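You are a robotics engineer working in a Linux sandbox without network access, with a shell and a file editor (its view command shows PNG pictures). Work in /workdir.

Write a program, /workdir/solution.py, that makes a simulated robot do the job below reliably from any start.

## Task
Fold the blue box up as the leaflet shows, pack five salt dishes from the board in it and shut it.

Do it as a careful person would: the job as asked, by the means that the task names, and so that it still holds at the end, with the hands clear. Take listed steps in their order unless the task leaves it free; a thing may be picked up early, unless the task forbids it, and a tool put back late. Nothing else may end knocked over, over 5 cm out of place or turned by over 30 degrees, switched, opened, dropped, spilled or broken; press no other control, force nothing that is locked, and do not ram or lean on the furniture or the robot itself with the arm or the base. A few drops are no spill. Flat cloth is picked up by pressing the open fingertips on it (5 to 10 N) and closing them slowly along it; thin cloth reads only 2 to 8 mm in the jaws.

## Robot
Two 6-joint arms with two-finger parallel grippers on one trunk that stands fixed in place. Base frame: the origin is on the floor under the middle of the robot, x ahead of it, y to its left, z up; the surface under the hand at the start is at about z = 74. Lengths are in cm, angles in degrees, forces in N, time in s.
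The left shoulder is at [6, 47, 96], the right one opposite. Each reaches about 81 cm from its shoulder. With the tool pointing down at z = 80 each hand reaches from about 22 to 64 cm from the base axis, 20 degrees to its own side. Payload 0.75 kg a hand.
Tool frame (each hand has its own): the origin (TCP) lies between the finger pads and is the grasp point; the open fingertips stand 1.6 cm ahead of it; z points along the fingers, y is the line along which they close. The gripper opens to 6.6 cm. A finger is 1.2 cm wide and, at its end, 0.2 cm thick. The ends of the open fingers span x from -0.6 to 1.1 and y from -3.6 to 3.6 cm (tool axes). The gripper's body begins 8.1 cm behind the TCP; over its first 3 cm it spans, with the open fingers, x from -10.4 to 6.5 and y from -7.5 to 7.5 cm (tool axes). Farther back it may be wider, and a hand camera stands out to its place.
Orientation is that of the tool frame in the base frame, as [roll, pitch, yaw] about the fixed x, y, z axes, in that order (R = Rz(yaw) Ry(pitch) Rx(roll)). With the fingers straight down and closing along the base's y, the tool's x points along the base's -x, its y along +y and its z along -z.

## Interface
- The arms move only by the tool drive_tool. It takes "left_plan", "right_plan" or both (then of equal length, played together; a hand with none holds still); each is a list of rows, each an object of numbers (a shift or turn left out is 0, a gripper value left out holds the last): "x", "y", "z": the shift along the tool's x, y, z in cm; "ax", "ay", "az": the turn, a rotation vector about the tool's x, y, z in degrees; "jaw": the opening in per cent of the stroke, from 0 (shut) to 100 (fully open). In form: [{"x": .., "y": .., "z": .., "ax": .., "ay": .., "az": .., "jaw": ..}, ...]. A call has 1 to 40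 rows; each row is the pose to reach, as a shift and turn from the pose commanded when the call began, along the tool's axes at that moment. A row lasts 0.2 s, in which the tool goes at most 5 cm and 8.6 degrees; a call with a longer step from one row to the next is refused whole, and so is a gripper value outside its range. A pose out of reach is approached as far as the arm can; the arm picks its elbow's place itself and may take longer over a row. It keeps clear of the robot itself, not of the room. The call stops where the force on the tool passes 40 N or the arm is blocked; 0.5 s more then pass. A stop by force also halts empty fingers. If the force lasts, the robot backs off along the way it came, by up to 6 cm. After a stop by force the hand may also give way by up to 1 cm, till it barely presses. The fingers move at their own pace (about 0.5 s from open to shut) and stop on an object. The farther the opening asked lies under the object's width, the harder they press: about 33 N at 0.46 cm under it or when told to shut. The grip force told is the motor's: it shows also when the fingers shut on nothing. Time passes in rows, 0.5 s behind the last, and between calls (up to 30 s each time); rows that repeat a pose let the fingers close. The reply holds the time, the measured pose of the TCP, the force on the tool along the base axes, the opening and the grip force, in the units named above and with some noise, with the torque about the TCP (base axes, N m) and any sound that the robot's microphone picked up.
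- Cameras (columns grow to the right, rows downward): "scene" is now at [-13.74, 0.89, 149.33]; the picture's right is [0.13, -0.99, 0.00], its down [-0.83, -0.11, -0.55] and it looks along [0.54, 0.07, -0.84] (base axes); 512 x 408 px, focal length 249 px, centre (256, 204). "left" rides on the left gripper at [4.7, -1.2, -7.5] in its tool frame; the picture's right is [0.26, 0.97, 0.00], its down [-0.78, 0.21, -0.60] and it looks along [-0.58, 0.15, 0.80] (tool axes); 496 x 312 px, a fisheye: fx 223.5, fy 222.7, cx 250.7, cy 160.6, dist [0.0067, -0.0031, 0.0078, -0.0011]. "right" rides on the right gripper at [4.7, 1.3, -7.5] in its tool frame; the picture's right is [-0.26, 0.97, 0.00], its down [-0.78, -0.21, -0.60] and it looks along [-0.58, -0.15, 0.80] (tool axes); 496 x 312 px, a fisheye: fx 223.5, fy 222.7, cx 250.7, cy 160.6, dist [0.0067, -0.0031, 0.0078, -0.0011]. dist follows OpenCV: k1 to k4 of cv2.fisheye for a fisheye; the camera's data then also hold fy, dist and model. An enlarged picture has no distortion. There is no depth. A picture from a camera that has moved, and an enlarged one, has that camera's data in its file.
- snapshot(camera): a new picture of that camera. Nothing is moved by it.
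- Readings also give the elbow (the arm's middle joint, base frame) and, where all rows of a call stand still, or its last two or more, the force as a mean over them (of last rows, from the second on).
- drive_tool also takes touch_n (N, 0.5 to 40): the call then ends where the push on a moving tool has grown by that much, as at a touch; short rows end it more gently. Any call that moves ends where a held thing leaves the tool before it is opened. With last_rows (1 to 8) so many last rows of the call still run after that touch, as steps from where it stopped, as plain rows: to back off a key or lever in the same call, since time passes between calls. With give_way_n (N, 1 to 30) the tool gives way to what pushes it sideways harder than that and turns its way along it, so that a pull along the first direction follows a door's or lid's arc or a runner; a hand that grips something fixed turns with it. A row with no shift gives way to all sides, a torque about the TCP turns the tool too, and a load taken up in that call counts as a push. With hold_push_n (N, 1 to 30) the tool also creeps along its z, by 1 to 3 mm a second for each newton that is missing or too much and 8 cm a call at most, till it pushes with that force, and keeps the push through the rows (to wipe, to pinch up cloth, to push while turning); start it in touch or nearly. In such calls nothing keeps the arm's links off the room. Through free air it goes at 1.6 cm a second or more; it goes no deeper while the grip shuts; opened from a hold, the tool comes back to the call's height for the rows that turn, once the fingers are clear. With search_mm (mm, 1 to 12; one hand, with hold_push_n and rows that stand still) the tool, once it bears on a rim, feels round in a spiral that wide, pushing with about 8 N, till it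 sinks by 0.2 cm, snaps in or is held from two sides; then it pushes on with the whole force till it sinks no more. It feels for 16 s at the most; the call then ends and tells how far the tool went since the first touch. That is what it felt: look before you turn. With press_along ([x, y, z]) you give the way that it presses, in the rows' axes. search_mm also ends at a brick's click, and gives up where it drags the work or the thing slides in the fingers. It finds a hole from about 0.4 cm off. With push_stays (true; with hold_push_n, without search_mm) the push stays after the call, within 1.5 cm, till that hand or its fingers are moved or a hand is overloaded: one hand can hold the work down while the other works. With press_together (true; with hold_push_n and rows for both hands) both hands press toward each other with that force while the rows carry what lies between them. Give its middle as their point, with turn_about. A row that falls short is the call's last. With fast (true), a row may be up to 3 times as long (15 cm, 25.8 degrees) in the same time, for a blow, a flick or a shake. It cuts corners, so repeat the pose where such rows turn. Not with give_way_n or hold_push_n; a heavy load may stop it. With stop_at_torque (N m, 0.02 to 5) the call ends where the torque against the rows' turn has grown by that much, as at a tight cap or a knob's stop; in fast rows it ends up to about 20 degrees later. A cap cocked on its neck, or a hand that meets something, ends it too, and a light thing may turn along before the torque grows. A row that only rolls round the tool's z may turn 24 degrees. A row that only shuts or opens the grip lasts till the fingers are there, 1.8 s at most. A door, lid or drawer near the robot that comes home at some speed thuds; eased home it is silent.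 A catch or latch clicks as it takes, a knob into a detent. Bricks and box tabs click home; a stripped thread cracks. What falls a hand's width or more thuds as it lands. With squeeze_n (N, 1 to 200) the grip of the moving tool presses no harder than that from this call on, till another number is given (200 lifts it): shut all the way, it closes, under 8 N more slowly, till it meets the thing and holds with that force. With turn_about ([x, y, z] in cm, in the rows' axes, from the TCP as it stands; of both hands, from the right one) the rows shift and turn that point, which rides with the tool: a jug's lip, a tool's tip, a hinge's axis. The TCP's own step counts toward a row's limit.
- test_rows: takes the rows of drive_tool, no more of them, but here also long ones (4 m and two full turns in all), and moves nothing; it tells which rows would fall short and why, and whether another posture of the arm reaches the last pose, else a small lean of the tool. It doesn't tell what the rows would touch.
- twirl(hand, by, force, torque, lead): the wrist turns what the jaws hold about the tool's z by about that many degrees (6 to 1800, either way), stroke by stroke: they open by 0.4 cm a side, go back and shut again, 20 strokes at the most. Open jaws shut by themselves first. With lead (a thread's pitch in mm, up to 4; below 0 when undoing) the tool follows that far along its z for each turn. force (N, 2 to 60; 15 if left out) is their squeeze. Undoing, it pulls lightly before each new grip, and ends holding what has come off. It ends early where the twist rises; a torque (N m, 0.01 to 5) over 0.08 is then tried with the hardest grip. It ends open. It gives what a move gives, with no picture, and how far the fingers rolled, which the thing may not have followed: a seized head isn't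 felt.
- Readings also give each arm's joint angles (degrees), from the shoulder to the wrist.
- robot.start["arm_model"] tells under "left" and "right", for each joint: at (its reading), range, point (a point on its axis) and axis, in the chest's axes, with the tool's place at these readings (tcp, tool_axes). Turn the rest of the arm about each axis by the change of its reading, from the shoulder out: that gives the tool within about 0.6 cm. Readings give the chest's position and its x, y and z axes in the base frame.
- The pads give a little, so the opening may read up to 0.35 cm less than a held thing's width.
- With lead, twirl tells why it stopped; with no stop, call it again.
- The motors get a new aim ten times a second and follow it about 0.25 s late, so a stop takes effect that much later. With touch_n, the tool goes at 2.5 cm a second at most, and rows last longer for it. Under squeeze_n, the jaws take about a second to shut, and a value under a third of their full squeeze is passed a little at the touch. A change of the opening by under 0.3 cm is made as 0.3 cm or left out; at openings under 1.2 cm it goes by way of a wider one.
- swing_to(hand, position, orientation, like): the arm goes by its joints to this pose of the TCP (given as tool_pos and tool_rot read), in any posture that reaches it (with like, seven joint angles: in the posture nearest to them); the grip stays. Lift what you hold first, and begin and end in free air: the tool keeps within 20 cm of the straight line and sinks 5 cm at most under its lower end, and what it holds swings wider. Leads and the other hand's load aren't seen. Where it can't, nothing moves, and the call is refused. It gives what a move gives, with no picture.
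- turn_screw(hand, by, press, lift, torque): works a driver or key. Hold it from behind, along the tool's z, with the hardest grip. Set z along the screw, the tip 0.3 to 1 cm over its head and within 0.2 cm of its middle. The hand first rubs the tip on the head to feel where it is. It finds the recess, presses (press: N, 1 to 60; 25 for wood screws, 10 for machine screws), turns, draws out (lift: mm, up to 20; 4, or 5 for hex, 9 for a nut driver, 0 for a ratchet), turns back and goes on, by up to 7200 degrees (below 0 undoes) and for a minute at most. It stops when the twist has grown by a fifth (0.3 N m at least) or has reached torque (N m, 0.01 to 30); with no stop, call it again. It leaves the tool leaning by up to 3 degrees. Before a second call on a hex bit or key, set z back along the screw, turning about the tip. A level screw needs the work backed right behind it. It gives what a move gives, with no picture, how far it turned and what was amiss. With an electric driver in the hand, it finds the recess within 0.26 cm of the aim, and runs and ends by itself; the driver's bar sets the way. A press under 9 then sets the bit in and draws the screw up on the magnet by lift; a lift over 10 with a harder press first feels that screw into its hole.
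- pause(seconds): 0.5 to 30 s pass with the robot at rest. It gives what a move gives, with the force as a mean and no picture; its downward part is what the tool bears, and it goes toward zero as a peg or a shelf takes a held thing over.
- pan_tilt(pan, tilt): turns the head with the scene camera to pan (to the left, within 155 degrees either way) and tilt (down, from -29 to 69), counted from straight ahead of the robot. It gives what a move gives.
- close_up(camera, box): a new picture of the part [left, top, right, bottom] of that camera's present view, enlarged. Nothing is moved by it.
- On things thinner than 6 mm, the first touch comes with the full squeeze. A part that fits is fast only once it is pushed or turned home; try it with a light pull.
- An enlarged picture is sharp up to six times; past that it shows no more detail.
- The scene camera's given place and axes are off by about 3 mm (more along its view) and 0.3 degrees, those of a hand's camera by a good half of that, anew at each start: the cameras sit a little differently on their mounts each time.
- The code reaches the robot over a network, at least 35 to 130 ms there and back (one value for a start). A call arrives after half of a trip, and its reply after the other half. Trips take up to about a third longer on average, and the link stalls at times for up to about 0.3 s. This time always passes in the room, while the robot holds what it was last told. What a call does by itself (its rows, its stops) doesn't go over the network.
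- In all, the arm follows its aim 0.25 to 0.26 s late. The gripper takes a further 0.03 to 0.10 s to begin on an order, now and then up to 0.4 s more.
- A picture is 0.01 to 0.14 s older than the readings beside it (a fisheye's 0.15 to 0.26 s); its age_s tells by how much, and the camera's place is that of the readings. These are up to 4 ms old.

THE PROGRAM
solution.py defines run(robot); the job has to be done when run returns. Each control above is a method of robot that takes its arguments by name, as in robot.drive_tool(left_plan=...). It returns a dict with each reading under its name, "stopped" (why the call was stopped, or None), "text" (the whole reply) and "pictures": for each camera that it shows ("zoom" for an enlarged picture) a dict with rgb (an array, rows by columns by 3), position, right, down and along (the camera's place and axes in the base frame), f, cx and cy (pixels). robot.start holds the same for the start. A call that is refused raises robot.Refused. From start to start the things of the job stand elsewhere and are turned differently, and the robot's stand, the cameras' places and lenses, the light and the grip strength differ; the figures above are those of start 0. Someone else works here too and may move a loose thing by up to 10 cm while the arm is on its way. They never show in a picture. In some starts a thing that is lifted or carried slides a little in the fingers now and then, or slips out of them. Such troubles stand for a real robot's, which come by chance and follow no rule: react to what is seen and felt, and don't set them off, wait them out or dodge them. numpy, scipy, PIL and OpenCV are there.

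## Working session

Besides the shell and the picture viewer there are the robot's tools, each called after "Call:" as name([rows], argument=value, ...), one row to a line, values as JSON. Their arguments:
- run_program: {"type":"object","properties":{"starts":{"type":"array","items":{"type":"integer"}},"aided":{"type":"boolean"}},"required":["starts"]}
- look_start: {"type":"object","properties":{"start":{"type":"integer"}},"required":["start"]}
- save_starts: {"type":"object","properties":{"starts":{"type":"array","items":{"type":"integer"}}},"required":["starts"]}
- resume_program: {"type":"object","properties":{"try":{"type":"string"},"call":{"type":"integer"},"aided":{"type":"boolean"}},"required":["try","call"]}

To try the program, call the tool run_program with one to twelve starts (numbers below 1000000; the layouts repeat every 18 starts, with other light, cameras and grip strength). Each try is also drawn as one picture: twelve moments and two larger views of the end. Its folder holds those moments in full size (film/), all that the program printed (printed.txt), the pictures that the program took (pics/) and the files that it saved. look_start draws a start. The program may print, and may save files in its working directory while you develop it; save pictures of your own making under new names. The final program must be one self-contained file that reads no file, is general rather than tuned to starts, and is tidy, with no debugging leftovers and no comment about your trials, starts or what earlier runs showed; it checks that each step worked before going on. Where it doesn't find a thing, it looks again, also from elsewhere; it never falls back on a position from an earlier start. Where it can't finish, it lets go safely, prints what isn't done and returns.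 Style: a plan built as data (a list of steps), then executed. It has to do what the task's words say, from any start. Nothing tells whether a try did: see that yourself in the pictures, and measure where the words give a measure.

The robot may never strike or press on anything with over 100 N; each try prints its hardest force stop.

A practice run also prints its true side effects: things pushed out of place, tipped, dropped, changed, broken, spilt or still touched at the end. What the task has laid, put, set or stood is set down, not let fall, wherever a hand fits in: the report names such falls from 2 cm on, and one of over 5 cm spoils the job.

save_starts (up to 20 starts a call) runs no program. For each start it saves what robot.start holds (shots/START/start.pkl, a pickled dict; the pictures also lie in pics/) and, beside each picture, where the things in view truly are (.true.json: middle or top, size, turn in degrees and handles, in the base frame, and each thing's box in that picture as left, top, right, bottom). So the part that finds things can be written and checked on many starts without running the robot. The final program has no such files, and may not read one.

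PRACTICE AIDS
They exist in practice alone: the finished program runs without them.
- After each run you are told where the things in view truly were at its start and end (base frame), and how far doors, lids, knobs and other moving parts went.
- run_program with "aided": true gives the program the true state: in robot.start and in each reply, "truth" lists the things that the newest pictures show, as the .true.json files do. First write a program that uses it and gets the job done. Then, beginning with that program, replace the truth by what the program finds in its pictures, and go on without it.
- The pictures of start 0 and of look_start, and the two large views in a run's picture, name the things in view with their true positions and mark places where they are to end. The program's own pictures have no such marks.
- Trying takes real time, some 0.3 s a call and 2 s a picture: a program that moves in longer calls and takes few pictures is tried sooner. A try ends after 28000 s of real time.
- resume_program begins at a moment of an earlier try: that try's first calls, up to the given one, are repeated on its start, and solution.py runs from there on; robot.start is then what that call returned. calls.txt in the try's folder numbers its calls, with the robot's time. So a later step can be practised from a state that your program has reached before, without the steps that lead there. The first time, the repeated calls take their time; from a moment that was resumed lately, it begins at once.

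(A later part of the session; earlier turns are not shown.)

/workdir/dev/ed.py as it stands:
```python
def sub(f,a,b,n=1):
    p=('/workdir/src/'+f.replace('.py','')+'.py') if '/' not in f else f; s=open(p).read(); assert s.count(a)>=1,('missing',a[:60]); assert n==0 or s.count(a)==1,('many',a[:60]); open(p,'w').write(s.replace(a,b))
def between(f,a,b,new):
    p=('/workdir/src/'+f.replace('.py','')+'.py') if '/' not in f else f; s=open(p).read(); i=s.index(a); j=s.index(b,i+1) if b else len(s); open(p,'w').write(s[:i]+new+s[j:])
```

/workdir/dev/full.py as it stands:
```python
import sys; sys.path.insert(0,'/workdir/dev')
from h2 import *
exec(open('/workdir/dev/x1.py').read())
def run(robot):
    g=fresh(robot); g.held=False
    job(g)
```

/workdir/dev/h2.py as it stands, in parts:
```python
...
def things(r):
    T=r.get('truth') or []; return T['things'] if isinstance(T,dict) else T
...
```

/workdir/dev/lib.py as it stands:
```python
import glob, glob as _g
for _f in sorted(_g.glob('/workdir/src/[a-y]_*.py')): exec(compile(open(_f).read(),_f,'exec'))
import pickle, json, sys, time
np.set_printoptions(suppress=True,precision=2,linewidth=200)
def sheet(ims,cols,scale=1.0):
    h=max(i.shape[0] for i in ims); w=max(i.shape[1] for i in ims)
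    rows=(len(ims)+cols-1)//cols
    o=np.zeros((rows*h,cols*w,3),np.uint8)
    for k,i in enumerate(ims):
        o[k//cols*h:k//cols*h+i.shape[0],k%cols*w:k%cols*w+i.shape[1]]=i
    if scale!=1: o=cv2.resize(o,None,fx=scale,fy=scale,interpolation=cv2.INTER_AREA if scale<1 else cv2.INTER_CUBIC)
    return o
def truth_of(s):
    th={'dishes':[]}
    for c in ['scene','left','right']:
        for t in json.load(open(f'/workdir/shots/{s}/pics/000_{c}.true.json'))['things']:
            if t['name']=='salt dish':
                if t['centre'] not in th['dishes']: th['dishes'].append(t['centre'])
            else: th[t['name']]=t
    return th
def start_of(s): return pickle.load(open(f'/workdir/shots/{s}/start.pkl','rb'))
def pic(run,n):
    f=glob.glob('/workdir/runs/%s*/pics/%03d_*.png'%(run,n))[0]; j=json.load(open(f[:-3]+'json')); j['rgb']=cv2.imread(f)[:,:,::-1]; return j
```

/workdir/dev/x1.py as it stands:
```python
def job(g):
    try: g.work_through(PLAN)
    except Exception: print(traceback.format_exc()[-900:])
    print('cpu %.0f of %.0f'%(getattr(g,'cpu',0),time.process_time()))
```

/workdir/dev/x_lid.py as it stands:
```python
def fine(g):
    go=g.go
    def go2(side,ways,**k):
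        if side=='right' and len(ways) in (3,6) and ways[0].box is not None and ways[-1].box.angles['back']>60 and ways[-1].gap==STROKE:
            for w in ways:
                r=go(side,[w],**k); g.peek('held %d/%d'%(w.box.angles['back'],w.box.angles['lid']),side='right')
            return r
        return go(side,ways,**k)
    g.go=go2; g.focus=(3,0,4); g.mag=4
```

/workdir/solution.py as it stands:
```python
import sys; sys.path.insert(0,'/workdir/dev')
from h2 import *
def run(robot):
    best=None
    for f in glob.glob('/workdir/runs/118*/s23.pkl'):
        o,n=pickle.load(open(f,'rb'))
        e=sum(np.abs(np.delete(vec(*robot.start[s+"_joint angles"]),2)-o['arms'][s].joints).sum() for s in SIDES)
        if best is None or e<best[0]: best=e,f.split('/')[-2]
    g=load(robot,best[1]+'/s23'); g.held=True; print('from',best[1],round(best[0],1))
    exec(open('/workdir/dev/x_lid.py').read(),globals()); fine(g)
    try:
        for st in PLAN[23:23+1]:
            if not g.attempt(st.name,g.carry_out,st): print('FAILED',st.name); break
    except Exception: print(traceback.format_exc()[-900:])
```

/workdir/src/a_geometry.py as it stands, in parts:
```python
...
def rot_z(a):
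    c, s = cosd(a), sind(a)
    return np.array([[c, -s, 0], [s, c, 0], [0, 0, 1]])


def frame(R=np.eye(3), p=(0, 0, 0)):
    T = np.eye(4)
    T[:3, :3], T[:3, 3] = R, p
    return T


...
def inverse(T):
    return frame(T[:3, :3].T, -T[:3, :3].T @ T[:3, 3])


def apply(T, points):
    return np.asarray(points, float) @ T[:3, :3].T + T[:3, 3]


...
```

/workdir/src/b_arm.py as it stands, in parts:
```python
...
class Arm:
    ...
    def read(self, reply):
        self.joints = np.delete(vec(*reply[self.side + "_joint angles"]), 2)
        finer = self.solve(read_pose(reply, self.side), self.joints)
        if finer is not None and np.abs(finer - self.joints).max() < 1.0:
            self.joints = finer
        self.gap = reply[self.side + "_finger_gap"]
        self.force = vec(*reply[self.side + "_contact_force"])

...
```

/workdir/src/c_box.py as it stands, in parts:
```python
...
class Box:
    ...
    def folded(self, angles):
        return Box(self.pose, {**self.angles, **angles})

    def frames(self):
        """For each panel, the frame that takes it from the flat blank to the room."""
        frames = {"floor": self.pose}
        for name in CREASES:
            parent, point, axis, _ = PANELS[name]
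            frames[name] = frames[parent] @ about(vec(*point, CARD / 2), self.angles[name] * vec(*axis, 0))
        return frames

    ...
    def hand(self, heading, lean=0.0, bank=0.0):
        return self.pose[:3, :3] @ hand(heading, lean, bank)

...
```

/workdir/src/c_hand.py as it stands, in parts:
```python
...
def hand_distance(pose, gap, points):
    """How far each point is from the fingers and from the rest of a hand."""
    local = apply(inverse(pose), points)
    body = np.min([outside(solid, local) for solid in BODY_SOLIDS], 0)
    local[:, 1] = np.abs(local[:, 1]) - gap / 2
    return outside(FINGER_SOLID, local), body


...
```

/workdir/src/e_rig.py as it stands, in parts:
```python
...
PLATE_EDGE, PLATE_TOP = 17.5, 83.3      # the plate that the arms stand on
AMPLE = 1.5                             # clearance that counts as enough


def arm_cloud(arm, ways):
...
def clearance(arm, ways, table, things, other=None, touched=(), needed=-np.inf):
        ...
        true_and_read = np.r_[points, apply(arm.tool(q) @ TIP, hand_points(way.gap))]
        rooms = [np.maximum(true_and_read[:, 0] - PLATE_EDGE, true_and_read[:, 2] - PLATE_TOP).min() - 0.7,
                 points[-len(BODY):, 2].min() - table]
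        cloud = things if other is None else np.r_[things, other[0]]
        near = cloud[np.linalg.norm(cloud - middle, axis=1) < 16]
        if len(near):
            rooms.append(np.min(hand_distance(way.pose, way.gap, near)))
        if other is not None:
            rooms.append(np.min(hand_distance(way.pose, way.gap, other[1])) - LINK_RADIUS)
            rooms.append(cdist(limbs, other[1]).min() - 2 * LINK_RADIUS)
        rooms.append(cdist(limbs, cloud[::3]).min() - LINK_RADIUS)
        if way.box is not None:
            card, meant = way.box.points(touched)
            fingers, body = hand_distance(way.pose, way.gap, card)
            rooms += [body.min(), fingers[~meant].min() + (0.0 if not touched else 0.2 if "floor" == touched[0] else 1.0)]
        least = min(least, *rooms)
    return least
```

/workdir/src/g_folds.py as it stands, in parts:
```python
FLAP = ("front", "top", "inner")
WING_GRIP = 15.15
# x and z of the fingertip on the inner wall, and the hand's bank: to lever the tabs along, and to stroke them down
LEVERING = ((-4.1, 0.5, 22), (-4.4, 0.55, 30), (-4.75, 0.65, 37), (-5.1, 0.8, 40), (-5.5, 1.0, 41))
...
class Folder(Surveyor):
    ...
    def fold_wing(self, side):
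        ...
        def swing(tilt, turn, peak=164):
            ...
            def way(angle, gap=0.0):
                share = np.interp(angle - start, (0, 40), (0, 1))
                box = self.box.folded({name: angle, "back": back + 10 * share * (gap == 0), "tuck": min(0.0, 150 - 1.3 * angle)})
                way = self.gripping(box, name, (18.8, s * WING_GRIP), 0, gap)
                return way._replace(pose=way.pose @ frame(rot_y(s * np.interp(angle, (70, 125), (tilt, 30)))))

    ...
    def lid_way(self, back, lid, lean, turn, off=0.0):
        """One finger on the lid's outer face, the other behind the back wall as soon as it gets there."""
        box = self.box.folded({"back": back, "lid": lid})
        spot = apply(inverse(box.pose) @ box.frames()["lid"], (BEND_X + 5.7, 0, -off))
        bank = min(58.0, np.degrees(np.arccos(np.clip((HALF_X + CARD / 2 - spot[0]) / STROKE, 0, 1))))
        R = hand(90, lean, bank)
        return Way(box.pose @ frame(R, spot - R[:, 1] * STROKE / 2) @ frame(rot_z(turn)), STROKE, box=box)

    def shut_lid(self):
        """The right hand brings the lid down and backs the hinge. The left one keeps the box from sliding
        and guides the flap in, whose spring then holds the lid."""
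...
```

```bash
cd /workdir && cut -c1-170 runs/120_start54/detail.txt | head -70; cat dev/sheet.py; cat dev/jam.py
```

```text
from 118_start54 1.2
23.shut_lid c562
   right lowering 1.3 [0, 0]
   left guiding 1.5 [15, 0, -90, 45]
  [564] back=27 lfe=90 rbe=88
  [568] lid=39 tuck=67
  [572] p1 held 31/30 front=89 top=89 inner=90 back=27 lid=39 tuck=67 lfe=90 rfe=90 rw=91 tip [14.27 -0.16  4.17] F [ 10.  -1. -12.] gap 6.55
  [574] p2 held 38/31 lid=43 lw=90 tip [13.12  0.16  5.09] F [-4. -2. -9.] gap 6.55
  [576] p3 held 45/33 back=34 lid=48 tip [11.99  0.06  5.81] F [  9.  -1. -11.] gap 6.55
  [578] p4 held 53/34 back=38 lid=53 tip [10.79  0.15  6.33] F [ -4.  -3. -10.] gap 6.55
  [580] p5 held 60/36 back=43 lid=58 lbe=87 tip [9.52 0.16 6.46] F [-3. -3. -9.] gap 6.55
  [582] p6 held 67/37 back=47 lid=63 tip [8.1  0.03 6.54] F [-10.  -5.   8.] gap 6.55
  [584] p7 held 75/39 back=53 lid=66 tip [ 6.48 -0.18  6.52] F [-9. -6.  7.] gap 6.55
  [586] p8 held 82/40 back=70 lid=60 tip [ 5.03 -0.11  6.83] F [ -9. -15.  19.] gap 6.33
  [588] p9 held 90/42 back=91 lid=57 rbe=90 tip [ 3.32 -0.19  7.02] F [-3. -9.  2.] gap 6.44
   lower 60 0.83 2.0
  [590] p10 held  tip [ 2.73 -0.2   6.46] F [-6. -8.  9.] gap 6.39
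  NOTE 592 r2 r force
   lower 70 1.4 10
  [596] p11 held  tip [2.49 0.04 6.17] F [-2. -3. 37.] gap 6.21
   lower 60 0.83 2.0
  [599] p12 held  tip [ 2.69 -0.03  6.48] F [ -2. -14.   8.] gap 6.53
   lower 70 1.33 10
  [603] p13 held lbe=100 tip [2.57 0.17 6.07] F [ 2. -4. 36.] gap 6.16
   lower 60 0.79 2.0
  [606] p14 held lid=53 tip [ 3.1 -0.1  6.2] F [-10.  -8.   8.] gap 6.44
  NOTE 607 r2 r force
   lower 70 1.17 10
  [612] p15 held rbe=93 tip [2.8  0.2  5.81] F [ 2. -6. 32.] gap 6.12
   trouble the lid's wings do not pass the ears
  [620] back=51 lid=50 rw=91 ERR tuck 75/67 lid 37/50 back 62/51
  [623]  ERR lid 37/50 tuck 73/67 back 62/51
   right lowering 1.5 [0, 0]
   left guiding 1.5 [15, 0, -90, 45]
  [625]  ERR lid 37/50 back 62/51
  [633] p16 held 31/30 back=51 lid=50 rs=92 rbe=88 tip [14.19 -0.01  4.31] F [ 11.  -1. -13.] gap 6.55
  [635] p17 held 38/31 lbe=87 tip [13.1  -0.11  4.98] F [ 12.  -0. -12.] gap 6.55
  [637] p18 held 45/33  tip [11.82 -0.17  5.72] F [ 10.  -1. -12.] gap 6.55
  [639] p19 held 53/34  tip [10.65  0.04  6.33] F [-4. -3. -9.] gap 6.55
  [641] p20 held 60/36  tip [ 9.36 -0.06  6.54] F [ -4.  -3. -10.] gap 6.55
  [643] p21 held 67/37 back=58 tip [ 7.88 -0.03  6.53] F [-10.  -5.   8.] gap 6.55
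  [645] p22 held 75/39 back=64 lid=55 tip [ 6.31 -0.36  6.52] F [-9. -6.  6.] gap 6.55
  [647] p23 held 82/40 back=80 lid=51 tip [ 4.87 -0.63  6.25] F [-10. -10.   8.] gap 6.60
  [649] p24 held 90/42 back=91 lbe=90 tip [ 3.89 -0.86  5.79] F [ -5. -10. -10.] gap 6.60
   lower 60 -0.18 2.0
  [651] p25 held lid=59 tip [ 3.36 -0.82  4.93] F [-4. -6. -7.] gap 6.60
   lower 70 -0.08 2.0
  [653] p26 held lid=70 tip [ 3.32 -0.46  4.3 ] F [-3. -4. -7.] gap 6.58
  [654] back=89 lid=70 lbe=89
  [658] p27 held back=84 lid=75 tuck=105 tip [-4.66  0.2   5.57] F [ 12. -12.  -4.] gap 0.00
   lower 75 0.1 2.0
  [660] p28 held lid=79 tip [ 3.47 -0.29  4.06] F [-13. -12.  12.] gap 6.60
  [662] p29 held  tip [-4.72  0.05  5.15] F [1. 2. 7.] gap 0.00
   lower 80 0.0 2.0
  [664] p30 held lid=84 tuck=94 tip [ 3.61 -0.12  3.53] F [-12. -11.   9.] gap 6.60
   lower 85 -0.05 2.0
  [667] p31 held lid=89 tuck=89 tip [ 3.51 -0.05  3.08] F [ -9. -10.   9.] gap 6.60
   lower 91 0.08 2.0
  [669] p32 held back=87 lid=93 tuck=86 tip [ 3.45 -0.04  2.66] F [-10.  -9.   8.] gap 6.60
  [678] (36.1 -13.2 -91) lid=94 tuck=85 lw=88
exec(open('/workdir/dev/lib.py').read())
import glob
run=sorted(glob.glob('/workdir/runs/*'))[-1] if len(sys.argv)<2 or sys.argv[1]=='-' else '/workdir/runs/'+sys.argv[1]
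f=sorted(glob.glob(run+'/p[0-9]*.png'))
if len(sys.argv)>2: f=[run+'/p%03d.png'%int(i) for i in sys.argv[2].split(',')]
if not f: cv2.imwrite('/workdir/v/a.png',np.zeros((8,8,3),np.uint8))
if f: cv2.imwrite('/workdir/v/a.png',sheet([cv2.imread(x) for x in f],4 if len(f)>6 else 3,0.75 if len(f)>6 else 0.9))
print(run)
import sys; sys.path.insert(0,'/workdir/dev')
exec(open('/workdir/dev/lib.py').read())
import glob,pickle,re
for r in sys.argv[1:]:
  for f in sorted(glob.glob('/workdir/runs/%s_*/s23.pkl'%r)):
    d=f.rsplit('/',1)[0]
    try: o,n=pickle.load(open(f,'rb'))
    except Exception as e: print(d,e); continue
    k=o.get('known',{}); t=open(d+'/detail.txt').read()
    m=re.findall(r'lower (60|70) (\S+) (\S+)',t)
    A=lambda n:k.get(n,np.nan)
    def over(s): return 3.85*sind(A(s+' side')-90)+1.6*sind(90-A(s+' wing'))
    print(d[-11:],'rs %.1f rw %.1f | ls %.1f lw %.1f | rbe %.0f lbe %.0f | over R %.2f L %.2f'%(A('right side'),A('right wing'),A('left side'),A('left wing'),A('right back ear'),A('left back ear'),over('right'),over('left')),m[:2], 'JAM' if m and float(m[0][1])>0.4 else '')
```

```bash
cd /workdir && python3 dev/sheet.py 120_start54 6,7,8,9,11,13
```

```text
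/workdir/runs/120_start54
```

View /workdir/v/a.png

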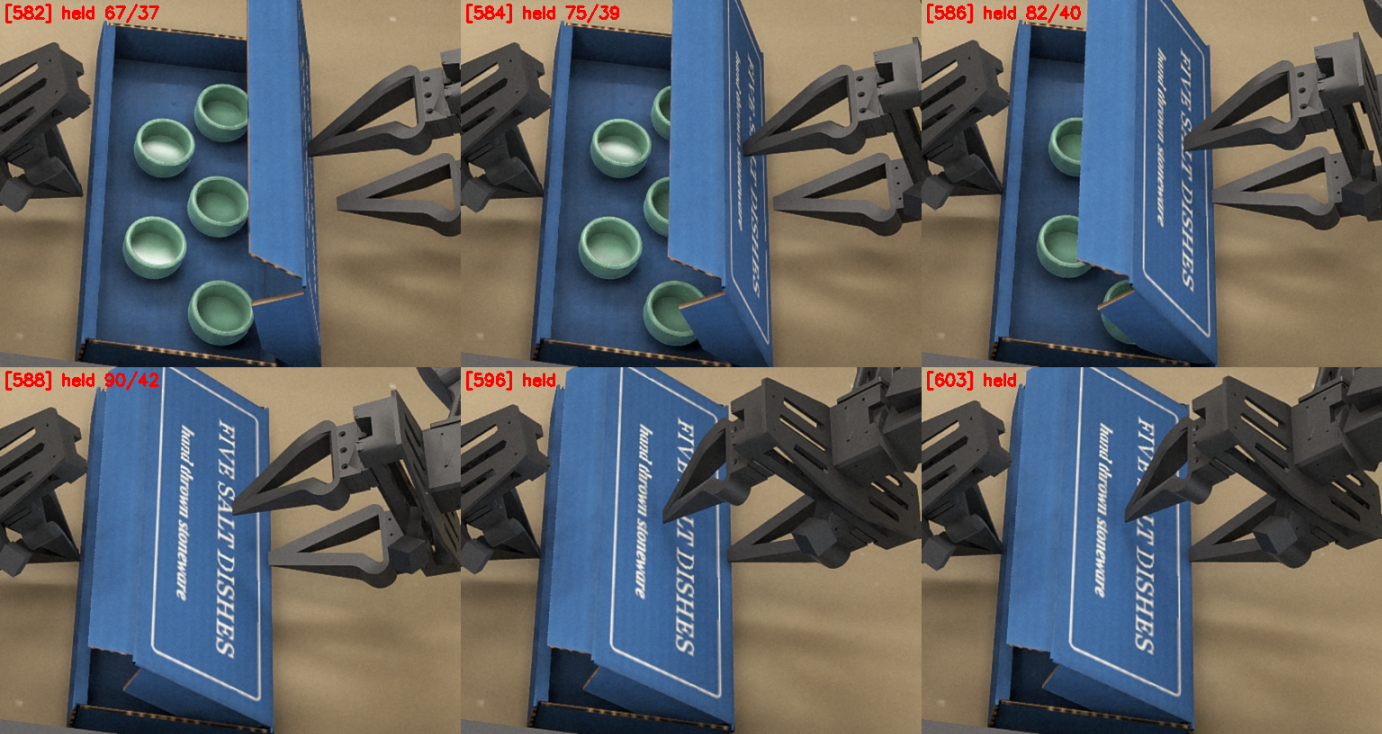

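```bash
cd /workdir && python3 - <<'EOF'
exec(open('/workdir/dev/ed.py').read())
sub('g_folds','''        """One finger on the lid's outer face, the other behind the back wall as soon as it gets there."""
        box = self.box.folded({"back": back, "lid": lid})
        spot = apply(inverse(box.pose) @ box.frames()["lid"], (BEND_X + 5.7, 0, -off))
        bank = min(58.0, np.degrees(np.arccos(np.clip((HALF_X + CARD / 2 - spot[0]) / STROKE, 0, 1))))
        R = hand(90, lean, bank)
        return Way(box.pose @ frame(R, spot - R[:, 1] * STROKE / 2) @ frame(rot_z(turn)), STROKE, box=box)
''','''        """One finger on the lid's outer face, the other behind the back wall as soon as it gets there.
        Until then the first one pushes near the hinge, so that the wall rises before the lid comes down."""
        box = self.box.folded({"back": back, "lid": lid})
        along, gap = np.interp(lid, (42, 60), (3.0, 5.7)), np.interp(lid, (42, 60), (4.8, STROKE))
        spot = apply(inverse(box.pose) @ box.frames()["lid"], (BEND_X + along, 0, -off))
        bank = np.degrees(np.arccos(np.clip((HALF_X + CARD / 2 - spot[0]) / gap, 0, 1)))
        R = hand(90, lean, min(bank, np.interp(back, (31, 60), (53, 58))))
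        return Way(box.pose @ frame(R, spot - R[:, 1] * gap / 2) @ frame(rot_z(turn)), gap, box=box)
''')
sub('g_folds','''WING_GRIP = 15.15
''','')
sub('g_folds','s * WING_GRIP','s * 15.15')
sub('e_rig','''            rooms.append(np.min(hand_distance(way.pose, way.gap, other[1])) - LINK_RADIUS)
''','''            rooms.append(np.min(hand_distance(way.pose, way.gap, other[1])) - LINK_RADIUS - ARM_GUARD)
''')
sub('e_rig','''        rooms.append(cdist(limbs, cloud[::3]).min() - LINK_RADIUS)
''','''        rooms.append(cdist(limbs, things[::3]).min() - LINK_RADIUS)
''')
sub('e_rig','''            rooms.append(cdist(limbs, other[1]).min() - 2 * LINK_RADIUS)
''','''            rooms.append(cdist(limbs, other[0][::3]).min() - LINK_RADIUS - ARM_GUARD)
            rooms.append(cdist(limbs, other[1]).min() - 2 * LINK_RADIUS - ARM_GUARD)
''')
sub('e_rig','''AMPLE = 1.5                             # clearance that counts as enough
''','''AMPLE = 1.5                             # clearance that counts as enough
ARM_GUARD = 1.8                         # the further room that the robot keeps around the other forearm
''')
EOF
sed -i 's/ and ways\[-1\].gap==STROKE/ and ways[-1].gap>4/' dev/x_lid.py; cat dev/all.py; export OMP_NUM_THREADS=1 OPENBLAS_NUM_THREADS=1; python3 dev/t_gap.py 118_start{70,88,76,82}
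```

```text
exec(open('/workdir/dev/fake.py').read())
def one(s):
    g=layout(s); out=['== %d %s'%(s,where(g))]; last=where(g); t0=time.time()
    for k,step in enumerate(PLAN):
        g.notes=[]
        try: g.carry_out(step); err=''
        except Trouble as e:
            err='FAIL %s: %s'%(step.name,e); g.box=g.box.folded(step.expect)
        w=where(g); low=['%s %s %.1f'%(n[0][0],n[1],n[2][0]) for n in g.notes if len(n)==3 and isinstance(n[2],tuple) and n[2][0]<0.45]
        mv=''.join('%s%d '%(n[1][0],n[2]) for n in g.notes if n[0]=='MOVE' and (n[1]=='board' or n[2]>34))
        txt=' '.join(filter(None,[w if w!=last else '','; '.join(dict.fromkeys(low)),mv,err])); last=w
        if txt: out.append('[%d] %s'%(k,txt))
    return ' '.join(out)+''
if __name__=='__main__':
    import multiprocessing as mp
    with mp.Pool(2) as p:
        for r in p.imap(one,[int(a) for a in sys.argv[1:]] or range(18)): print(r,flush=True)
118_start70 (33.0 -16.0 -12) (152, 0, 0) [(np.float64(0.4569156401024941), (3.5, (15, 12.5), -25, 42))]
    2.7 [ 3. -8. -9.] [ -3.  -8. -11.] | hand-limb 11.4 [ -4.  -8. -11.] 1| limb-hand 16.5 ll 19.8
118_start88 (33.1 -15.8 -11) (152, 0, 0) [(np.float64(0.4786639707417528), (3.5, (15, 12.5), -25, 42))]
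    2.6 [ 3. -8. -9.] [ -1.  -8. -11.] | hand-limb 11.6 [ -4.  -8. -11.] 1| limb-hand 16.2 ll 19.7
118_start76 (34.4 -18.2 -3) (152, 0, 0) [(np.float64(1.1190311495918113), (6.6, (17, 12.5), 0, 42))]
    4.0 [-12.   2. -15.] [ -1.  -3. -22.] | hand-limb 7.2 [-12.   2. -14.] 0| limb-hand 16.8 ll 18.1
118_start82 (33.9 -19.8 -2) (152, 0, 0) [(np.float64(1.0106795843874834), (6.6, (17, 12.5), 0, 42))]
    3.2 [ 3. -8. -9.] [ -0.  -8. -11.] | hand-limb 9.5 [ -3.  -8. -11.] 0| limb-hand 14.2 ll 18.0
```

Call:
resume_program(try="118_start54", call=562, aided=true)

```text
start 54: the program ran to its end; ended at 1267 s after 59 calls; force stops 0; side effects: none; picture: runs/121_start54/film.png
truly, at the start (base frame, cm): blue box middle [29.3, -13.1, 74.1], turned -102.0 degrees; salt dish middle [41.1, 11.5, 76.4], turned -103.0 degrees; blue box inside top [29.5, -13.1, 74.3], turned -102.0 degrees; salt dish middle [31.0, 21.6, 76.4], turned -103.0 degrees; salt dish middle [46.6, 18.1, 76.4], turned -103.0 degrees; salt dish middle [33.3, 13.3, 76.4], turned -103.0 degrees; salt dish middle [38.8, 19.8, 76.4], turned -103.0 degrees; blue box back wall middle [37.2, -14.7, 74.1], turned to -0.0 degrees (shut 90.0, open 0.0); blue box lid middle [44.7, -16.2, 74.1], turned to -0.0 degrees (shut 90.0, open 0.0); blue box left back ear middle [40.2, 0.1, 74.1], turned to 0.0 degrees (shut 90.0, open 0.0); blue box left lid wing middle [47.8, -2.5, 74.1], turned to 0.0 degrees (shut 90.0, open 0.0); blue box lid flap middle [51.7, -17.7, 74.1], turned to -0.0 degrees (shut 90.0, open 0.0); board middle [38.0, 16.1, 74.6], turned -103.0 degrees; blue box left side middle [32.4, 1.7, 74.1], turned to 0.0 degrees (shut 90.0, open 0.0); blue box right lid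 wing middle [42.1, -30.1, 74.1], turned to 0.0 degrees (shut 90.0, open 0.0); blue box right back ear middle [34.1, -29.5, 74.1], turned to 0.0 degrees (shut 90.0, open 0.0)
truly, at the end (base frame, cm): blue box inside top [34.8, -12.7, 74.3], turned 180.0 degrees; blue box wall top middle [34.8, -6.7, 78.1], turned to 89.2 degrees (shut 90.0, open 0.0); blue box front wall middle [34.8, -6.4, 76.1], turned to 89.2 degrees (shut 90.0, open 0.0); blue box inner wall middle [34.8, -7.1, 76.2], turned to 89.8 degrees (shut 90.0, open 0.0); blue box lid flap middle [34.8, -7.6, 75.9], turned to 83.0 degrees (shut 90.0, open 0.0); blue box lid middle [34.8, -13.3, 77.7], turned to 96.3 degrees (shut 90.0, open 0.0); blue box back wall middle [34.7, -18.8, 76.1], turned to 87.0 degrees (shut 90.0, open 0.0); blue box right lid wing middle [22.0, -13.0, 76.3], turned to 88.8 degrees (shut 90.0, open 0.0); blue box right side middle [21.7, -12.5, 76.1], turned to 91.8 degrees (shut 90.0, open 0.0); blue box left side middle [47.9, -12.7, 76.1], turned to 90.0 degrees (shut 90.0, open 0.0); board middle [38.0, 16.1, 74.6], turned -103.0 degrees; box leaflet middle [73.6, -15.7, 87.3], turned -104.0 degrees
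truly, parts that move: blue box back wall turns from 90 (shut) to 0 (open) degrees: -0 at the start, -0 to 87.1 on the way, 87 at the end; blue box lid turns from 90 (shut) to 0 (open) degrees: -0 at the start, -0 to 96.4 on the way, 96.3 at the end; blue box left back ear turns from 90 (shut) to 0 (open) degrees: 0 at the start, 0 to 89.5 on the way, 89.3 at the end; blue box left lid wing turns from 90 (shut) to 0 (open) degrees: 0 at the start, 0 to 89.6 on the way, 87.2 at the end; blue box lid flap turns from 90 (shut) to 0 (open) degrees: -0 at the start, -0 to 104.3 on the way, 83 at the end; blue box left side turns from 90 (shut) to 0 (open) degrees: 0 at the start, 0 to 90 on the way, 90 at the end; blue box right lid wing turns from 90 (shut) to 0 (open) degrees: 0 at the start, 0 to 90.9 on the way, 88.8 at the end; blue box right back ear turns from 90 (shut) to 0 (open) degrees: 0 at the start, 0 to 88.4 on the way, 88.4 at the end
```

```bash
cd /workdir && cut -c1-170 runs/121_start54/detail.txt | head -40; export OMP_NUM_THREADS=1 OPENBLAS_NUM_THREADS=1; timeout 560 python3 dev/all.py 2>&1 | cut -c1-900
```

```text
from 118_start54 1.2
23.shut_lid c562
   right lowering 1.0 [0, 0]
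   left guiding 1.5 [15, 0, -90, 45]
  [564] back=27 rbe=88
  [568] tuck=67 rw=91
  [572] p1 held 31/30 front=89 top=89 back=27 lid=39 tuck=67 lbe=87 rfe=90 rbe=88 rw=91 tip [12.65 -0.29  2.62] F [  8.   0. -12.] gap 4.83
  [574] p2 held 38/31 back=32 lid=44 lw=90 tip [11.76  0.18  3.5 ] F [ -5.  -2. -10.] gap 4.83
  [576] p3 held 45/33 back=36 lid=48 tip [11.05  0.1   3.95] F [-10.  -3.   6.] gap 4.83
  [578] p4 held 53/34 back=39 lid=51 tip [10.24  0.06  4.26] F [-10.  -4.   8.] gap 4.83
  [580] p5 held 60/36 back=44 lid=56 tip [9.36 0.02 4.42] F [-10.  -4.   9.] gap 4.83
  [582] p6 held 67/37 back=49 lid=61 tip [8.38 0.02 4.61] F [-3. -4. -8.] gap 4.83
  [584] p7 held 75/39 back=58 tip [ 7.1  -0.11  4.83] F [-3. -4. -9.] gap 4.83
  [586] p8 held 82/40 back=63 lid=68 tip [ 5.96 -0.34  4.9 ] F [-8. -9.  9.] gap 4.83
  [588] p9 held 90/42 back=76 lid=63 tip [ 4.93 -0.5   4.55] F [ -9. -13.  10.] gap 4.92
   lower 60 -0.29 2.0
  [590] p10 held back=82 lid=69 tip [ 3.45 -0.77  4.75] F [-2. -5. -9.] gap 6.60
   lower 70 0.08 2.0
  [592] p11 held lid=74 tip [ 3.4  -0.31  4.44] F [-1. -3. -5.] gap 6.60
  [593] (35.0 -11.9 -91) back=84 lid=74 lbe=89 lw=89
  [598] p12 held tuck=103 tip [-4.51  0.14  5.81] F [ 11. -10.  -8.] gap 0.00
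   lower 75 0.12 8.0
  [603] p13 held back=85 lid=79 tip [3.61 0.13 4.03] F [ -0. -11.  14.] gap 6.60
  [605] p14 held lid=82 tip [-4.72  0.13  5.1 ] F [2. 2. 6.] gap 0.00
   lower 80 -0.22 8.0
  [607] p15 held lid=87 tuck=90 tip [ 3.73 -0.18  3.29] F [ -7. -10.  10.] gap 6.60
   lower 85 -0.33 8.0
  [610] p16 held lid=92 tip [ 3.66 -0.19  2.79] F [-8. -7.  9.] gap 6.60
   lower 91 -0.29 8.0
  [612] p17 held lid=96 tuck=83 tip [ 3.66 -0.19  2.3 ] F [-9. -8. 11.] gap 6.60
  [621] back=87 lid=96 tuck=83
== 0 (29.3 -13.0 -12) [1] (34.0 -17.0 -12) [3] (35.0 -17.0 2) [9] (34.5 -19.5 -31) [10] (35.8 -14.0 8) [14] (35.5 -20.5 -66) [15] (35.5 -13.5 -88)
== 1 (31.0 -17.6 9) [1] (34.0 -17.0 9) [8] r ear 0.4 [9] (35.5 -20.0 -31) [10] (35.8 -15.0 8) [14] (35.5 -20.5 -66) [15] (35.5 -13.5 -88)
== 2 (36.1 -12.8 14) [1] (34.0 -17.0 14) [3] (35.0 -17.0 2) [9] (36.0 -20.0 -31) [10] (35.8 -15.0 8) [14] (35.5 -20.5 -66) [15] (35.5 -13.5 -88) [18] r41 
== 3 (32.8 -27.5 19) [0] b8  [1] (33.0 -18.5 19) [3] (35.0 -17.0 2) [9] (36.0 -20.0 -31) [10] (35.8 -16.5 4) [14] (35.5 -20.5 -66) [15] (35.5 -13.5 -88) [24] b8 
== 4 (42.7 -26.0 13) [0] b8  [1] (34.0 -19.0 13) [3] (35.0 -17.0 2) [9] (36.0 -20.0 -31) [10] (35.8 -17.0 8) l pin 0.3 [14] (35.5 -20.5 -66) [15] (35.5 -13.5 -88) [24] b8 
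== 5 (34.4 -12.7 21) [1] (34.0 -17.0 21) [3] (35.0 -17.0 2) [9] (35.0 -20.0 -31) [10] (35.8 -15.0 8) [14] (35.5 -20.5 -66) [15] (35.5 -13.5 -88)
== 6 (30.4 -13.4 -2) [1] (34.0 -17.0 -2) [9] (36.0 -20.0 -31) [10] (35.8 -16.5 8) [14] (35.5 -20.5 -66) [15] (35.5 -13.5 -88)
== 7 (38.5 -24.3 -15) [0] b3  [1] (34.0 -17.0 -15) [3] (35.0 -17.0 2) [9] (36.0 -20.0 -31) [10] (35.8 -16.5 8) [14] (35.5 -20.5 -66) [15] (35.5 -13.5 -88) [19] r41  [24] b3 
== 8 (35.4 -13.8 4) [1] (34.0 -17.0 4) [9] (36.0 -20.0 -31) [10] (35.8 -15.0 8) [14] (35.5 -20.5 -66) [15] (35.5 -13.5 -88) [18] r41 
== 9 (32.1 -18.4 -25) [0] b3  [3] (34.5 -17.0 2) [9] (35.5 -20.5 -31) [10] (35.3 -17.5 8) l pin 0.3 [14] (35.5 -20.5 -66) [15] (35.5 -13.5 -88) [19] r41  [24] b3 
== 10 (33.1 -27.0 -20) [0] b5  [1] (33.0 -20.0 -20) [3] (35.0 -19.5 -2) [9] (34.5 -19.5 -31) [10] (35.3 -18.0 -0) [14] (35.5 -20.5 -66) [15] (35.5 -13.5 -88) [24] b5 
== 11 (37.2 -20.8 -8) [1] (34.0 -17.0 -8) [3] (35.0 -17.0 2) [9] (36.0 -20.0 -31) [10] (35.8 -17.0 8) l pin 0.3 [14] (35.5 -20.5 -66) [15] (35.5 -13.5 -88)
== 12 (34.4 -23.1 -29) [0] b3  [1] (34.0 -19.0 -29) [3] (35.0 -17.0 2) [4] l overbend 0.2 [9] (36.0 -20.0 -31) [10] (35.8 -17.0 8) l pin 0.3 [14] (35.5 -20.5 -66) [15] (35.5 -13.5 -88) [24] b3 
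== 13 (32.9 -14.4 28) [1] (34.0 -17.0 28) [3] (34.5 -17.0 2) [9] (34.0 -18.5 -31) [10] (34.8 -14.0 8) [14] (35.5 -20.5 -66) [15] (35.5 -13.5 -88)
== 14 (39.1 -23.1 -7) [0] b4  [1] (34.0 -17.0 -7) [3] (35.0 -17.0 2) [9] (36.0 -20.0 -31) [10] (35.8 -17.0 8) l pin 0.3 [14] (35.5 -20.5 -66) [15] (35.5 -13.5 -88) [19] r41  [24] b4 
== 15 (37.0 -18.2 -15) [1] (34.0 -18.0 -15) [3] (35.0 -17.5 2) [9] (35.5 -20.0 -31) [10] (35.8 -15.0 8) [14] (35.5 -20.5 -66) [15] (35.5 -13.5 -88)
== 16 (32.9 -14.2 -13) [1] (33.5 -17.0 -13) [3] (33.0 -16.5 -2) [9] (32.0 -17.0 -31) [10] (33.8 -11.0 -0) l pin 0.3 [14] (35.0 -20.5 -66) [15] (35.5 -13.5 -88) [19] r41 
== 17 (32.8 -13.0 -15) [1] (34.0 -17.0 -15) [3] (35.0 -17.0 2) [9] (36.0 -20.0 -31) [10] (35.8 -15.0 8) [14] (35.5 -20.5 -66) [15] (35.5 -13.5 -88) [18] l take 0.4 [19] l take 0.4 [20] l take 0.4
```

```bash
cd /workdir && cp dev/full.py solution.py
```

```text
(no output)
```

Call:
run_program(starts=[70,88,106,75,78,79,81,83,84,86,87,94], aided=true)

```text
start 70: the program ran to its end; ended at 1277 s after 581 calls; force stops 1, the hardest at 40 N; side effects: none; picture: runs/122_start70/film.png
truly, at the start (base frame, cm): blue box middle [32.9, -14.2, 74.1], turned -103.0 degrees; salt dish middle [33.7, 20.9, 76.4], turned -93.0 degrees; blue box inside top [33.1, -14.3, 74.3], turned -103.0 degrees; salt dish middle [41.7, 20.5, 76.4], turned -93.0 degrees; salt dish middle [45.3, 12.7, 76.4], turned -93.0 degrees; salt dish middle [37.3, 13.1, 76.4], turned -93.0 degrees; salt dish middle [49.7, 20.1, 76.4], turned -93.0 degrees; blue box left side middle [36.3, 0.5, 74.1], turned to 0.0 degrees (shut 90.0, open 0.0); board middle [41.5, 16.7, 74.6], turned -93.0 degrees; blue box back wall middle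 [40.9, -16.0, 74.1], turned to -0.0 degrees (shut 90.0, open 0.0); blue box left back ear middle [44.1, -1.3, 74.1], turned to 0.0 degrees (shut 90.0, open 0.0); blue box front wall middle [25.0, -12.4, 74.1], turned to -0.0 degrees (shut 90.0, open 0.0); blue box left front ear middle [28.2, 2.3, 74.1], turned to 0.0 degrees (shut 90.0, open 0.0); blue box wall top middle [22.8, -11.9, 74.1], turned to -0.0 degrees (shut 90.0, open 0.0); blue box inner wall middle [20.6, -11.4, 74.1], turned to 0.0 degrees (shut 90.0, open 0.0); blue box left lid wing middle [51.7, -4.0, 74.1], turned to 0.0 degrees (shut 90.0, open 0.0)
truly, at the end (base frame, cm): blue box middle [36.6, -14.5, 74.1], turned -178.0 degrees; blue box inside top [36.6, -14.7, 74.3], turned -178.0 degrees; orange t-shirt middle [56.4, 48.2, 77.2], its own corners (two of the hem, then the upper outer ends) [[55.9, 56.1, 74.1], [56.8, 48.9, 74.1], [46.6, 43.3, 74.1], [64.1, 53.7, 74.1]], the middle of its top edge [54.2, 39.8, 74.5], 21% lying open; blue box back wall middle [36.9, -20.7, 76.1], turned to 87.0 degrees (shut 90.0, open 0.0); board middle [41.5, 16.7, 74.6], turned -93.0 degrees; blue box lid middle [36.6, -15.2, 77.7], turned to 96.1 degrees (shut 90.0, open 0.0); blue box right lid wing middle [24.0, -15.5, 76.3], turned to 91.9 degrees (shut 90.0, open 0.0); blue box right side middle [23.5, -15.0, 76.1], turned to 91.2 degrees (shut 90.0, open 0.0); blue box left side middle [49.7, -14.0, 76.1], turned to 90.5 degrees (shut 90.0, open 0.0); blue box wall top middle [36.4, -8.6, 78.1], turned to 87.6 degrees (shut 90.0, open 0.0); blue box lid flap middle [36.4, -9.5, 75.9], turned to 83.2 degrees (shut 90.0, open 0.0); blue box inner wall middle [36.4, -9.0, 76.2], turned to 91.4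 degrees (shut 90.0, open 0.0); blue box front wall middle [36.4, -8.3, 76.1], turned to 89.2 degrees (shut 90.0, open 0.0)
truly, parts that move: blue box left side turns from 90 (shut) to 0 (open) degrees: 0 at the start, 0 to 152 on the way, 90.5 at the end; blue box back wall turns from 90 (shut) to 0 (open) degrees: -0 at the start, -0.7 to 88.1 on the way, 87 at the end; blue box left back ear turns from 90 (shut) to 0 (open) degrees: 0 at the start, -51 to 148.4 on the way, 89.3 at the end; blue box front wall turns from 90 (shut) to 0 (open) degrees: -0 at the start, -0 to 90.7 on the way, 89.2 at the end; blue box left front ear turns from 90 (shut) to 0 (open) degrees: 0 at the start, -51 to 149.3 on the way, 89.5 at the end; blue box wall top turns from 90 (shut) to 0 (open) degrees: -0 at the start, -0 to 98.7 on the way, 87.6 at the end; blue box inner wall turns from 90 (shut) to 0 (open) degrees: 0 at the start, -0.1 to 110.7 on the way, 91.4 at the end; blue box left lid wing turns from 90 (shut) to 0 (open) degrees: 0 at the start, -1.4 to 155.1 on the way, 90 at the end

start 88: the program ran to its end; ended at 1247 s after 577 calls; force stops 0; side effects: none; picture: runs/122_start88/film.png
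truly, at the start (base frame, cm): blue box middle [32.9, -14.2, 74.1], turned -103.0 degrees; salt dish middle [33.7, 20.9, 76.4], turned -93.0 degrees; blue box inside top [33.1, -14.3, 74.3], turned -103.0 degrees; salt dish middle [41.7, 20.5, 76.4], turned -93.0 degrees; salt dish middle [45.3, 12.7, 76.4], turned -93.0 degrees; salt dish middle [37.3, 13.1, 76.4], turned -93.0 degrees; salt dish middle [49.7, 20.0, 76.4], turned -93.0 degrees; board middle [41.5, 16.7, 74.6], turned -93.0 degrees; orange t-shirt middle [56.4, 48.2, 77.2], its own corners (two of the hem, then the upper outer ends) [[55.9, 56.1, 74.1], [56.9, 48.9, 74.1], [46.6, 43.2, 74.1], [64.1, 53.7, 74.1]], the middle of its top edge [54.2, 39.8, 74.5], 21% lying open; blue box left side middle [36.3, 0.5, 74.1], turned to 0.0 degrees (shut 90.0, open 0.0); blue box back wall middle [40.9, -16.0, 74.1], turned to -0.0 degrees (shut 90.0, open 0.0); blue box front wall middle [25.0, -12.4, 74.1], turned to -0.0 degrees (shut 90.0, open 0.0); blue box left back ear middle [44.1, -1.3, 74.1], turned to 0.0 degrees (shut 90.0, open 0.0); blue box left front ear middle [28.2, 2.3, 74.1], turned to 0.0 degrees (shut 90.0, open 0.0); blue box wall top middle [22.8, -11.9, 74.1], turned to -0.0 degrees (shut 90.0, open 0.0); blue box inner wall middle [20.6, -11.4, 74.1], turned to 0.0 degrees (shut 90.0, open 0.0)
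truly, at the end (base frame, cm): blue box inside top [36.5, -13.2, 74.3], turned -177.0 degrees; orange t-shirt middle [56.4, 48.2, 77.2], its own corners (two of the hem, then the upper outer ends) [[55.9, 56.1, 74.1], [56.9, 48.9, 74.1], [46.6, 43.2, 74.1], [64.1, 53.7, 74.1]], the middle of its top edge [54.2, 39.8, 74.5], 21% lying open; blue box back wall middle [36.8, -19.3, 76.1], turned to 86.9 degrees (shut 90.0, open 0.0); board middle [41.5, 16.7, 74.6], turned -93.0 degrees; blue box lid middle [36.5, -13.8, 77.8], turned to 95.7 degrees (shut 90.0, open 0.0); blue box right lid wing middle [23.9, -14.2, 76.4], turned to 92.8 degrees (shut 90.0, open 0.0); blue box right side middle [23.4, -13.7, 76.1], turned to 91.8 degrees (shut 90.0, open 0.0); blue box left side middle [49.6, -12.4, 76.1], turned to 89.7 degrees (shut 90.0, open 0.0); blue box lid flap middle [36.2, -8.1, 76.0], turned to 83.6 degrees (shut 90.0, open 0.0); blue box wall top middle [36.2, -7.2, 78.1], turned to 84.5 degrees (shut 90.0, open 0.0); blue box inner wall middle [36.2, -7.6, 76.2], turned to 94.4 degrees (shut 90.0, open 0.0); blue box front wall middle [36.2, -6.9, 76.1], turned to 89.2 degrees (shut 90.0, open 0.0)
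truly, parts that move: blue box left side turns from 90 (shut) to 0 (open) degrees: 0 at the start, -0.1 to 156.6 on the way, 89.7 at the end; blue box back wall turns from 90 (shut) to 0 (open) degrees: -0 at the start, -0.3 to 90.6 on the way, 86.9 at the end; blue box front wall turns from 90 (shut) to 0 (open) degrees: -0 at the start, -0 to 90.7 on the way, 89.2 at the end; blue box left back ear turns from 90 (shut) to 0 (open) degrees: 0 at the start, -66 to 147.2 on the way, 89.3 at the end; blue box left front ear turns from 90 (shut) to 0 (open) degrees: 0 at the start, -66.1 to 149.3 on the way, 89.5 at the end; blue box wall top turns from 90 (shut) to 0 (open) degrees: -0 at the start, -0 to 97 on the way, 84.5 at the end; blue box inner wall turns from 90 (shut) to 0 (open) degrees: 0 at the start, -0.1 to 109.8 on the way, 94.4 at the end; blue box right back ear turns from 90 (shut) to 0 (open) degrees: 0 at the start, -76.1 to 151 on the way, 89.4 at the end

start 106: the program ran to its end; ended at 1098 s after 491 calls; force stops 0; side effects: none; picture: runs/122_start106/film.png
truly, at the start (base frame, cm): blue box middle [32.9, -14.2, 74.1], turned -103.0 degrees; salt dish middle [33.7, 20.9, 76.4], turned -93.0 degrees; blue box inside top [33.1, -14.3, 74.3], turned -103.0 degrees; salt dish middle [41.7, 20.5, 76.4], turned -93.0 degrees; salt dish middle [45.3, 12.7, 76.4], turned -93.0 degrees; salt dish middle [37.3, 13.1, 76.4], turned -93.0 degrees; salt dish middle [49.7, 20.1, 76.4], turned -93.0 degrees; blue box front wall middle [25.0, -12.4, 74.1], turned to -0.0 degrees (shut 90.0, open 0.0); blue box wall top middle [22.8, -11.9, 74.1], turned to -0.0 degrees (shut 90.0, open 0.0); blue box inner wall middle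 [20.6, -11.4, 74.1], turned to 0.0 degrees (shut 90.0, open 0.0); board middle [41.5, 16.7, 74.6], turned -93.0 degrees; blue box left front ear middle [28.2, 2.3, 74.1], turned to 0.0 degrees (shut 90.0, open 0.0); blue box left side middle [36.3, 0.5, 74.1], turned to 0.0 degrees (shut 90.0, open 0.0); blue box back wall middle [40.9, -16.0, 74.1], turned to -0.0 degrees (shut 90.0, open 0.0); blue box left back ear middle [44.1, -1.3, 74.1], turned to 0.0 degrees (shut 90.0, open 0.0); blue box right front ear middle [21.6, -27.1, 74.1], turned to 0.0 degrees (shut 90.0, open 0.0)
truly, at the end (base frame, cm): blue box middle [34.0, -9.4, 74.2], turned -83.0 degrees; salt dish middle [33.4, 21.3, 76.4], turned -90.0 degrees; blue box inside top [34.2, -9.4, 74.3], turned -83.0 degrees; salt dish middle [41.4, 21.2, 76.4], turned -90.0 degrees; salt dish middle [45.4, 13.6, 76.4], turned -90.0 degrees; salt dish middle [37.4, 13.7, 76.4], turned -90.0 degrees; salt dish middle [49.4, 21.1, 76.4], turned -91.0 degrees; orange t-shirt middle [56.4, 48.2, 77.2], its own corners (two of the hem, then the upper outer ends) [[55.9, 56.1, 74.1], [56.8, 48.9, 74.1], [46.6, 43.3, 74.1], [64.1, 53.7, 74.1]], the middle of its top edge [54.2, 39.8, 74.5], 21% lying open; blue box right side middle [35.5, -22.4, 76.1], turned to 92.3 degrees (shut 90.0, open 0.0); blue box right front ear middle [29.4, -20.6, 76.0], turned to 89.4 degrees (shut 90.0, open 0.0); blue box right back ear middle [41.1, -19.5, 76.0], turned to 88.5 degrees (shut 90.0, open 0.0); blue box right lid wing middle [51.5, -21.6, 74.2], turned to 0.3 degrees (shut 90.0, open 0.0); board middle [41.4, 17.5, 74.6], turned -90.0 degrees; blue box inner wall middle [27.3, -10.2, 78.5], turned to 71.2 degrees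 (shut 90.0, open 0.0); blue box wall top middle [25.5, -10.4, 77.6], turned to 38.0 degrees (shut 90.0, open 0.0); blue box front wall middle [26.7, -10.2, 75.7], turned to 52.4 degrees (shut 90.0, open 0.0)
truly, parts that move: blue box front wall turns from 90 (shut) to 0 (open) degrees: -0 at the start, -0 to 90.7 on the way, 52.4 at the end; blue box wall top turns from 90 (shut) to 0 (open) degrees: -0 at the start, -0 to 71.6 on the way, 38 at the end; blue box inner wall turns from 90 (shut) to 0 (open) degrees: 0 at the start, -0.1 to 119.7 on the way, 71.2 at the end; blue box left front ear turns from 90 (shut) to 0 (open) degrees: 0 at the start, -78.5 to 148.7 on the way, 88.3 at the end; blue box left side turns from 90 (shut) to 0 (open) degrees: 0 at the start, 0 to 160.5 on the way, 90 at the end; blue box back wall turns from 90 (shut) to 0 (open) degrees: -0 at the start, -1.5 to 10.8 on the way, -0 at the end; blue box left back ear turns from 90 (shut) to 0 (open) degrees: 0 at the start, -78.5 to 145.8 on the way, 85.8 at the end; blue box right front ear turns from 90 (shut) to 0 (open) degrees: 0 at the start, -78.9 to 150.9 on the way, 89.4 at the end

start 75: the program ran to its end; ended at 1154 s after 530 calls; force stops 2, the hardest at 40 N; side effects: none; picture: runs/122_start75/film.png
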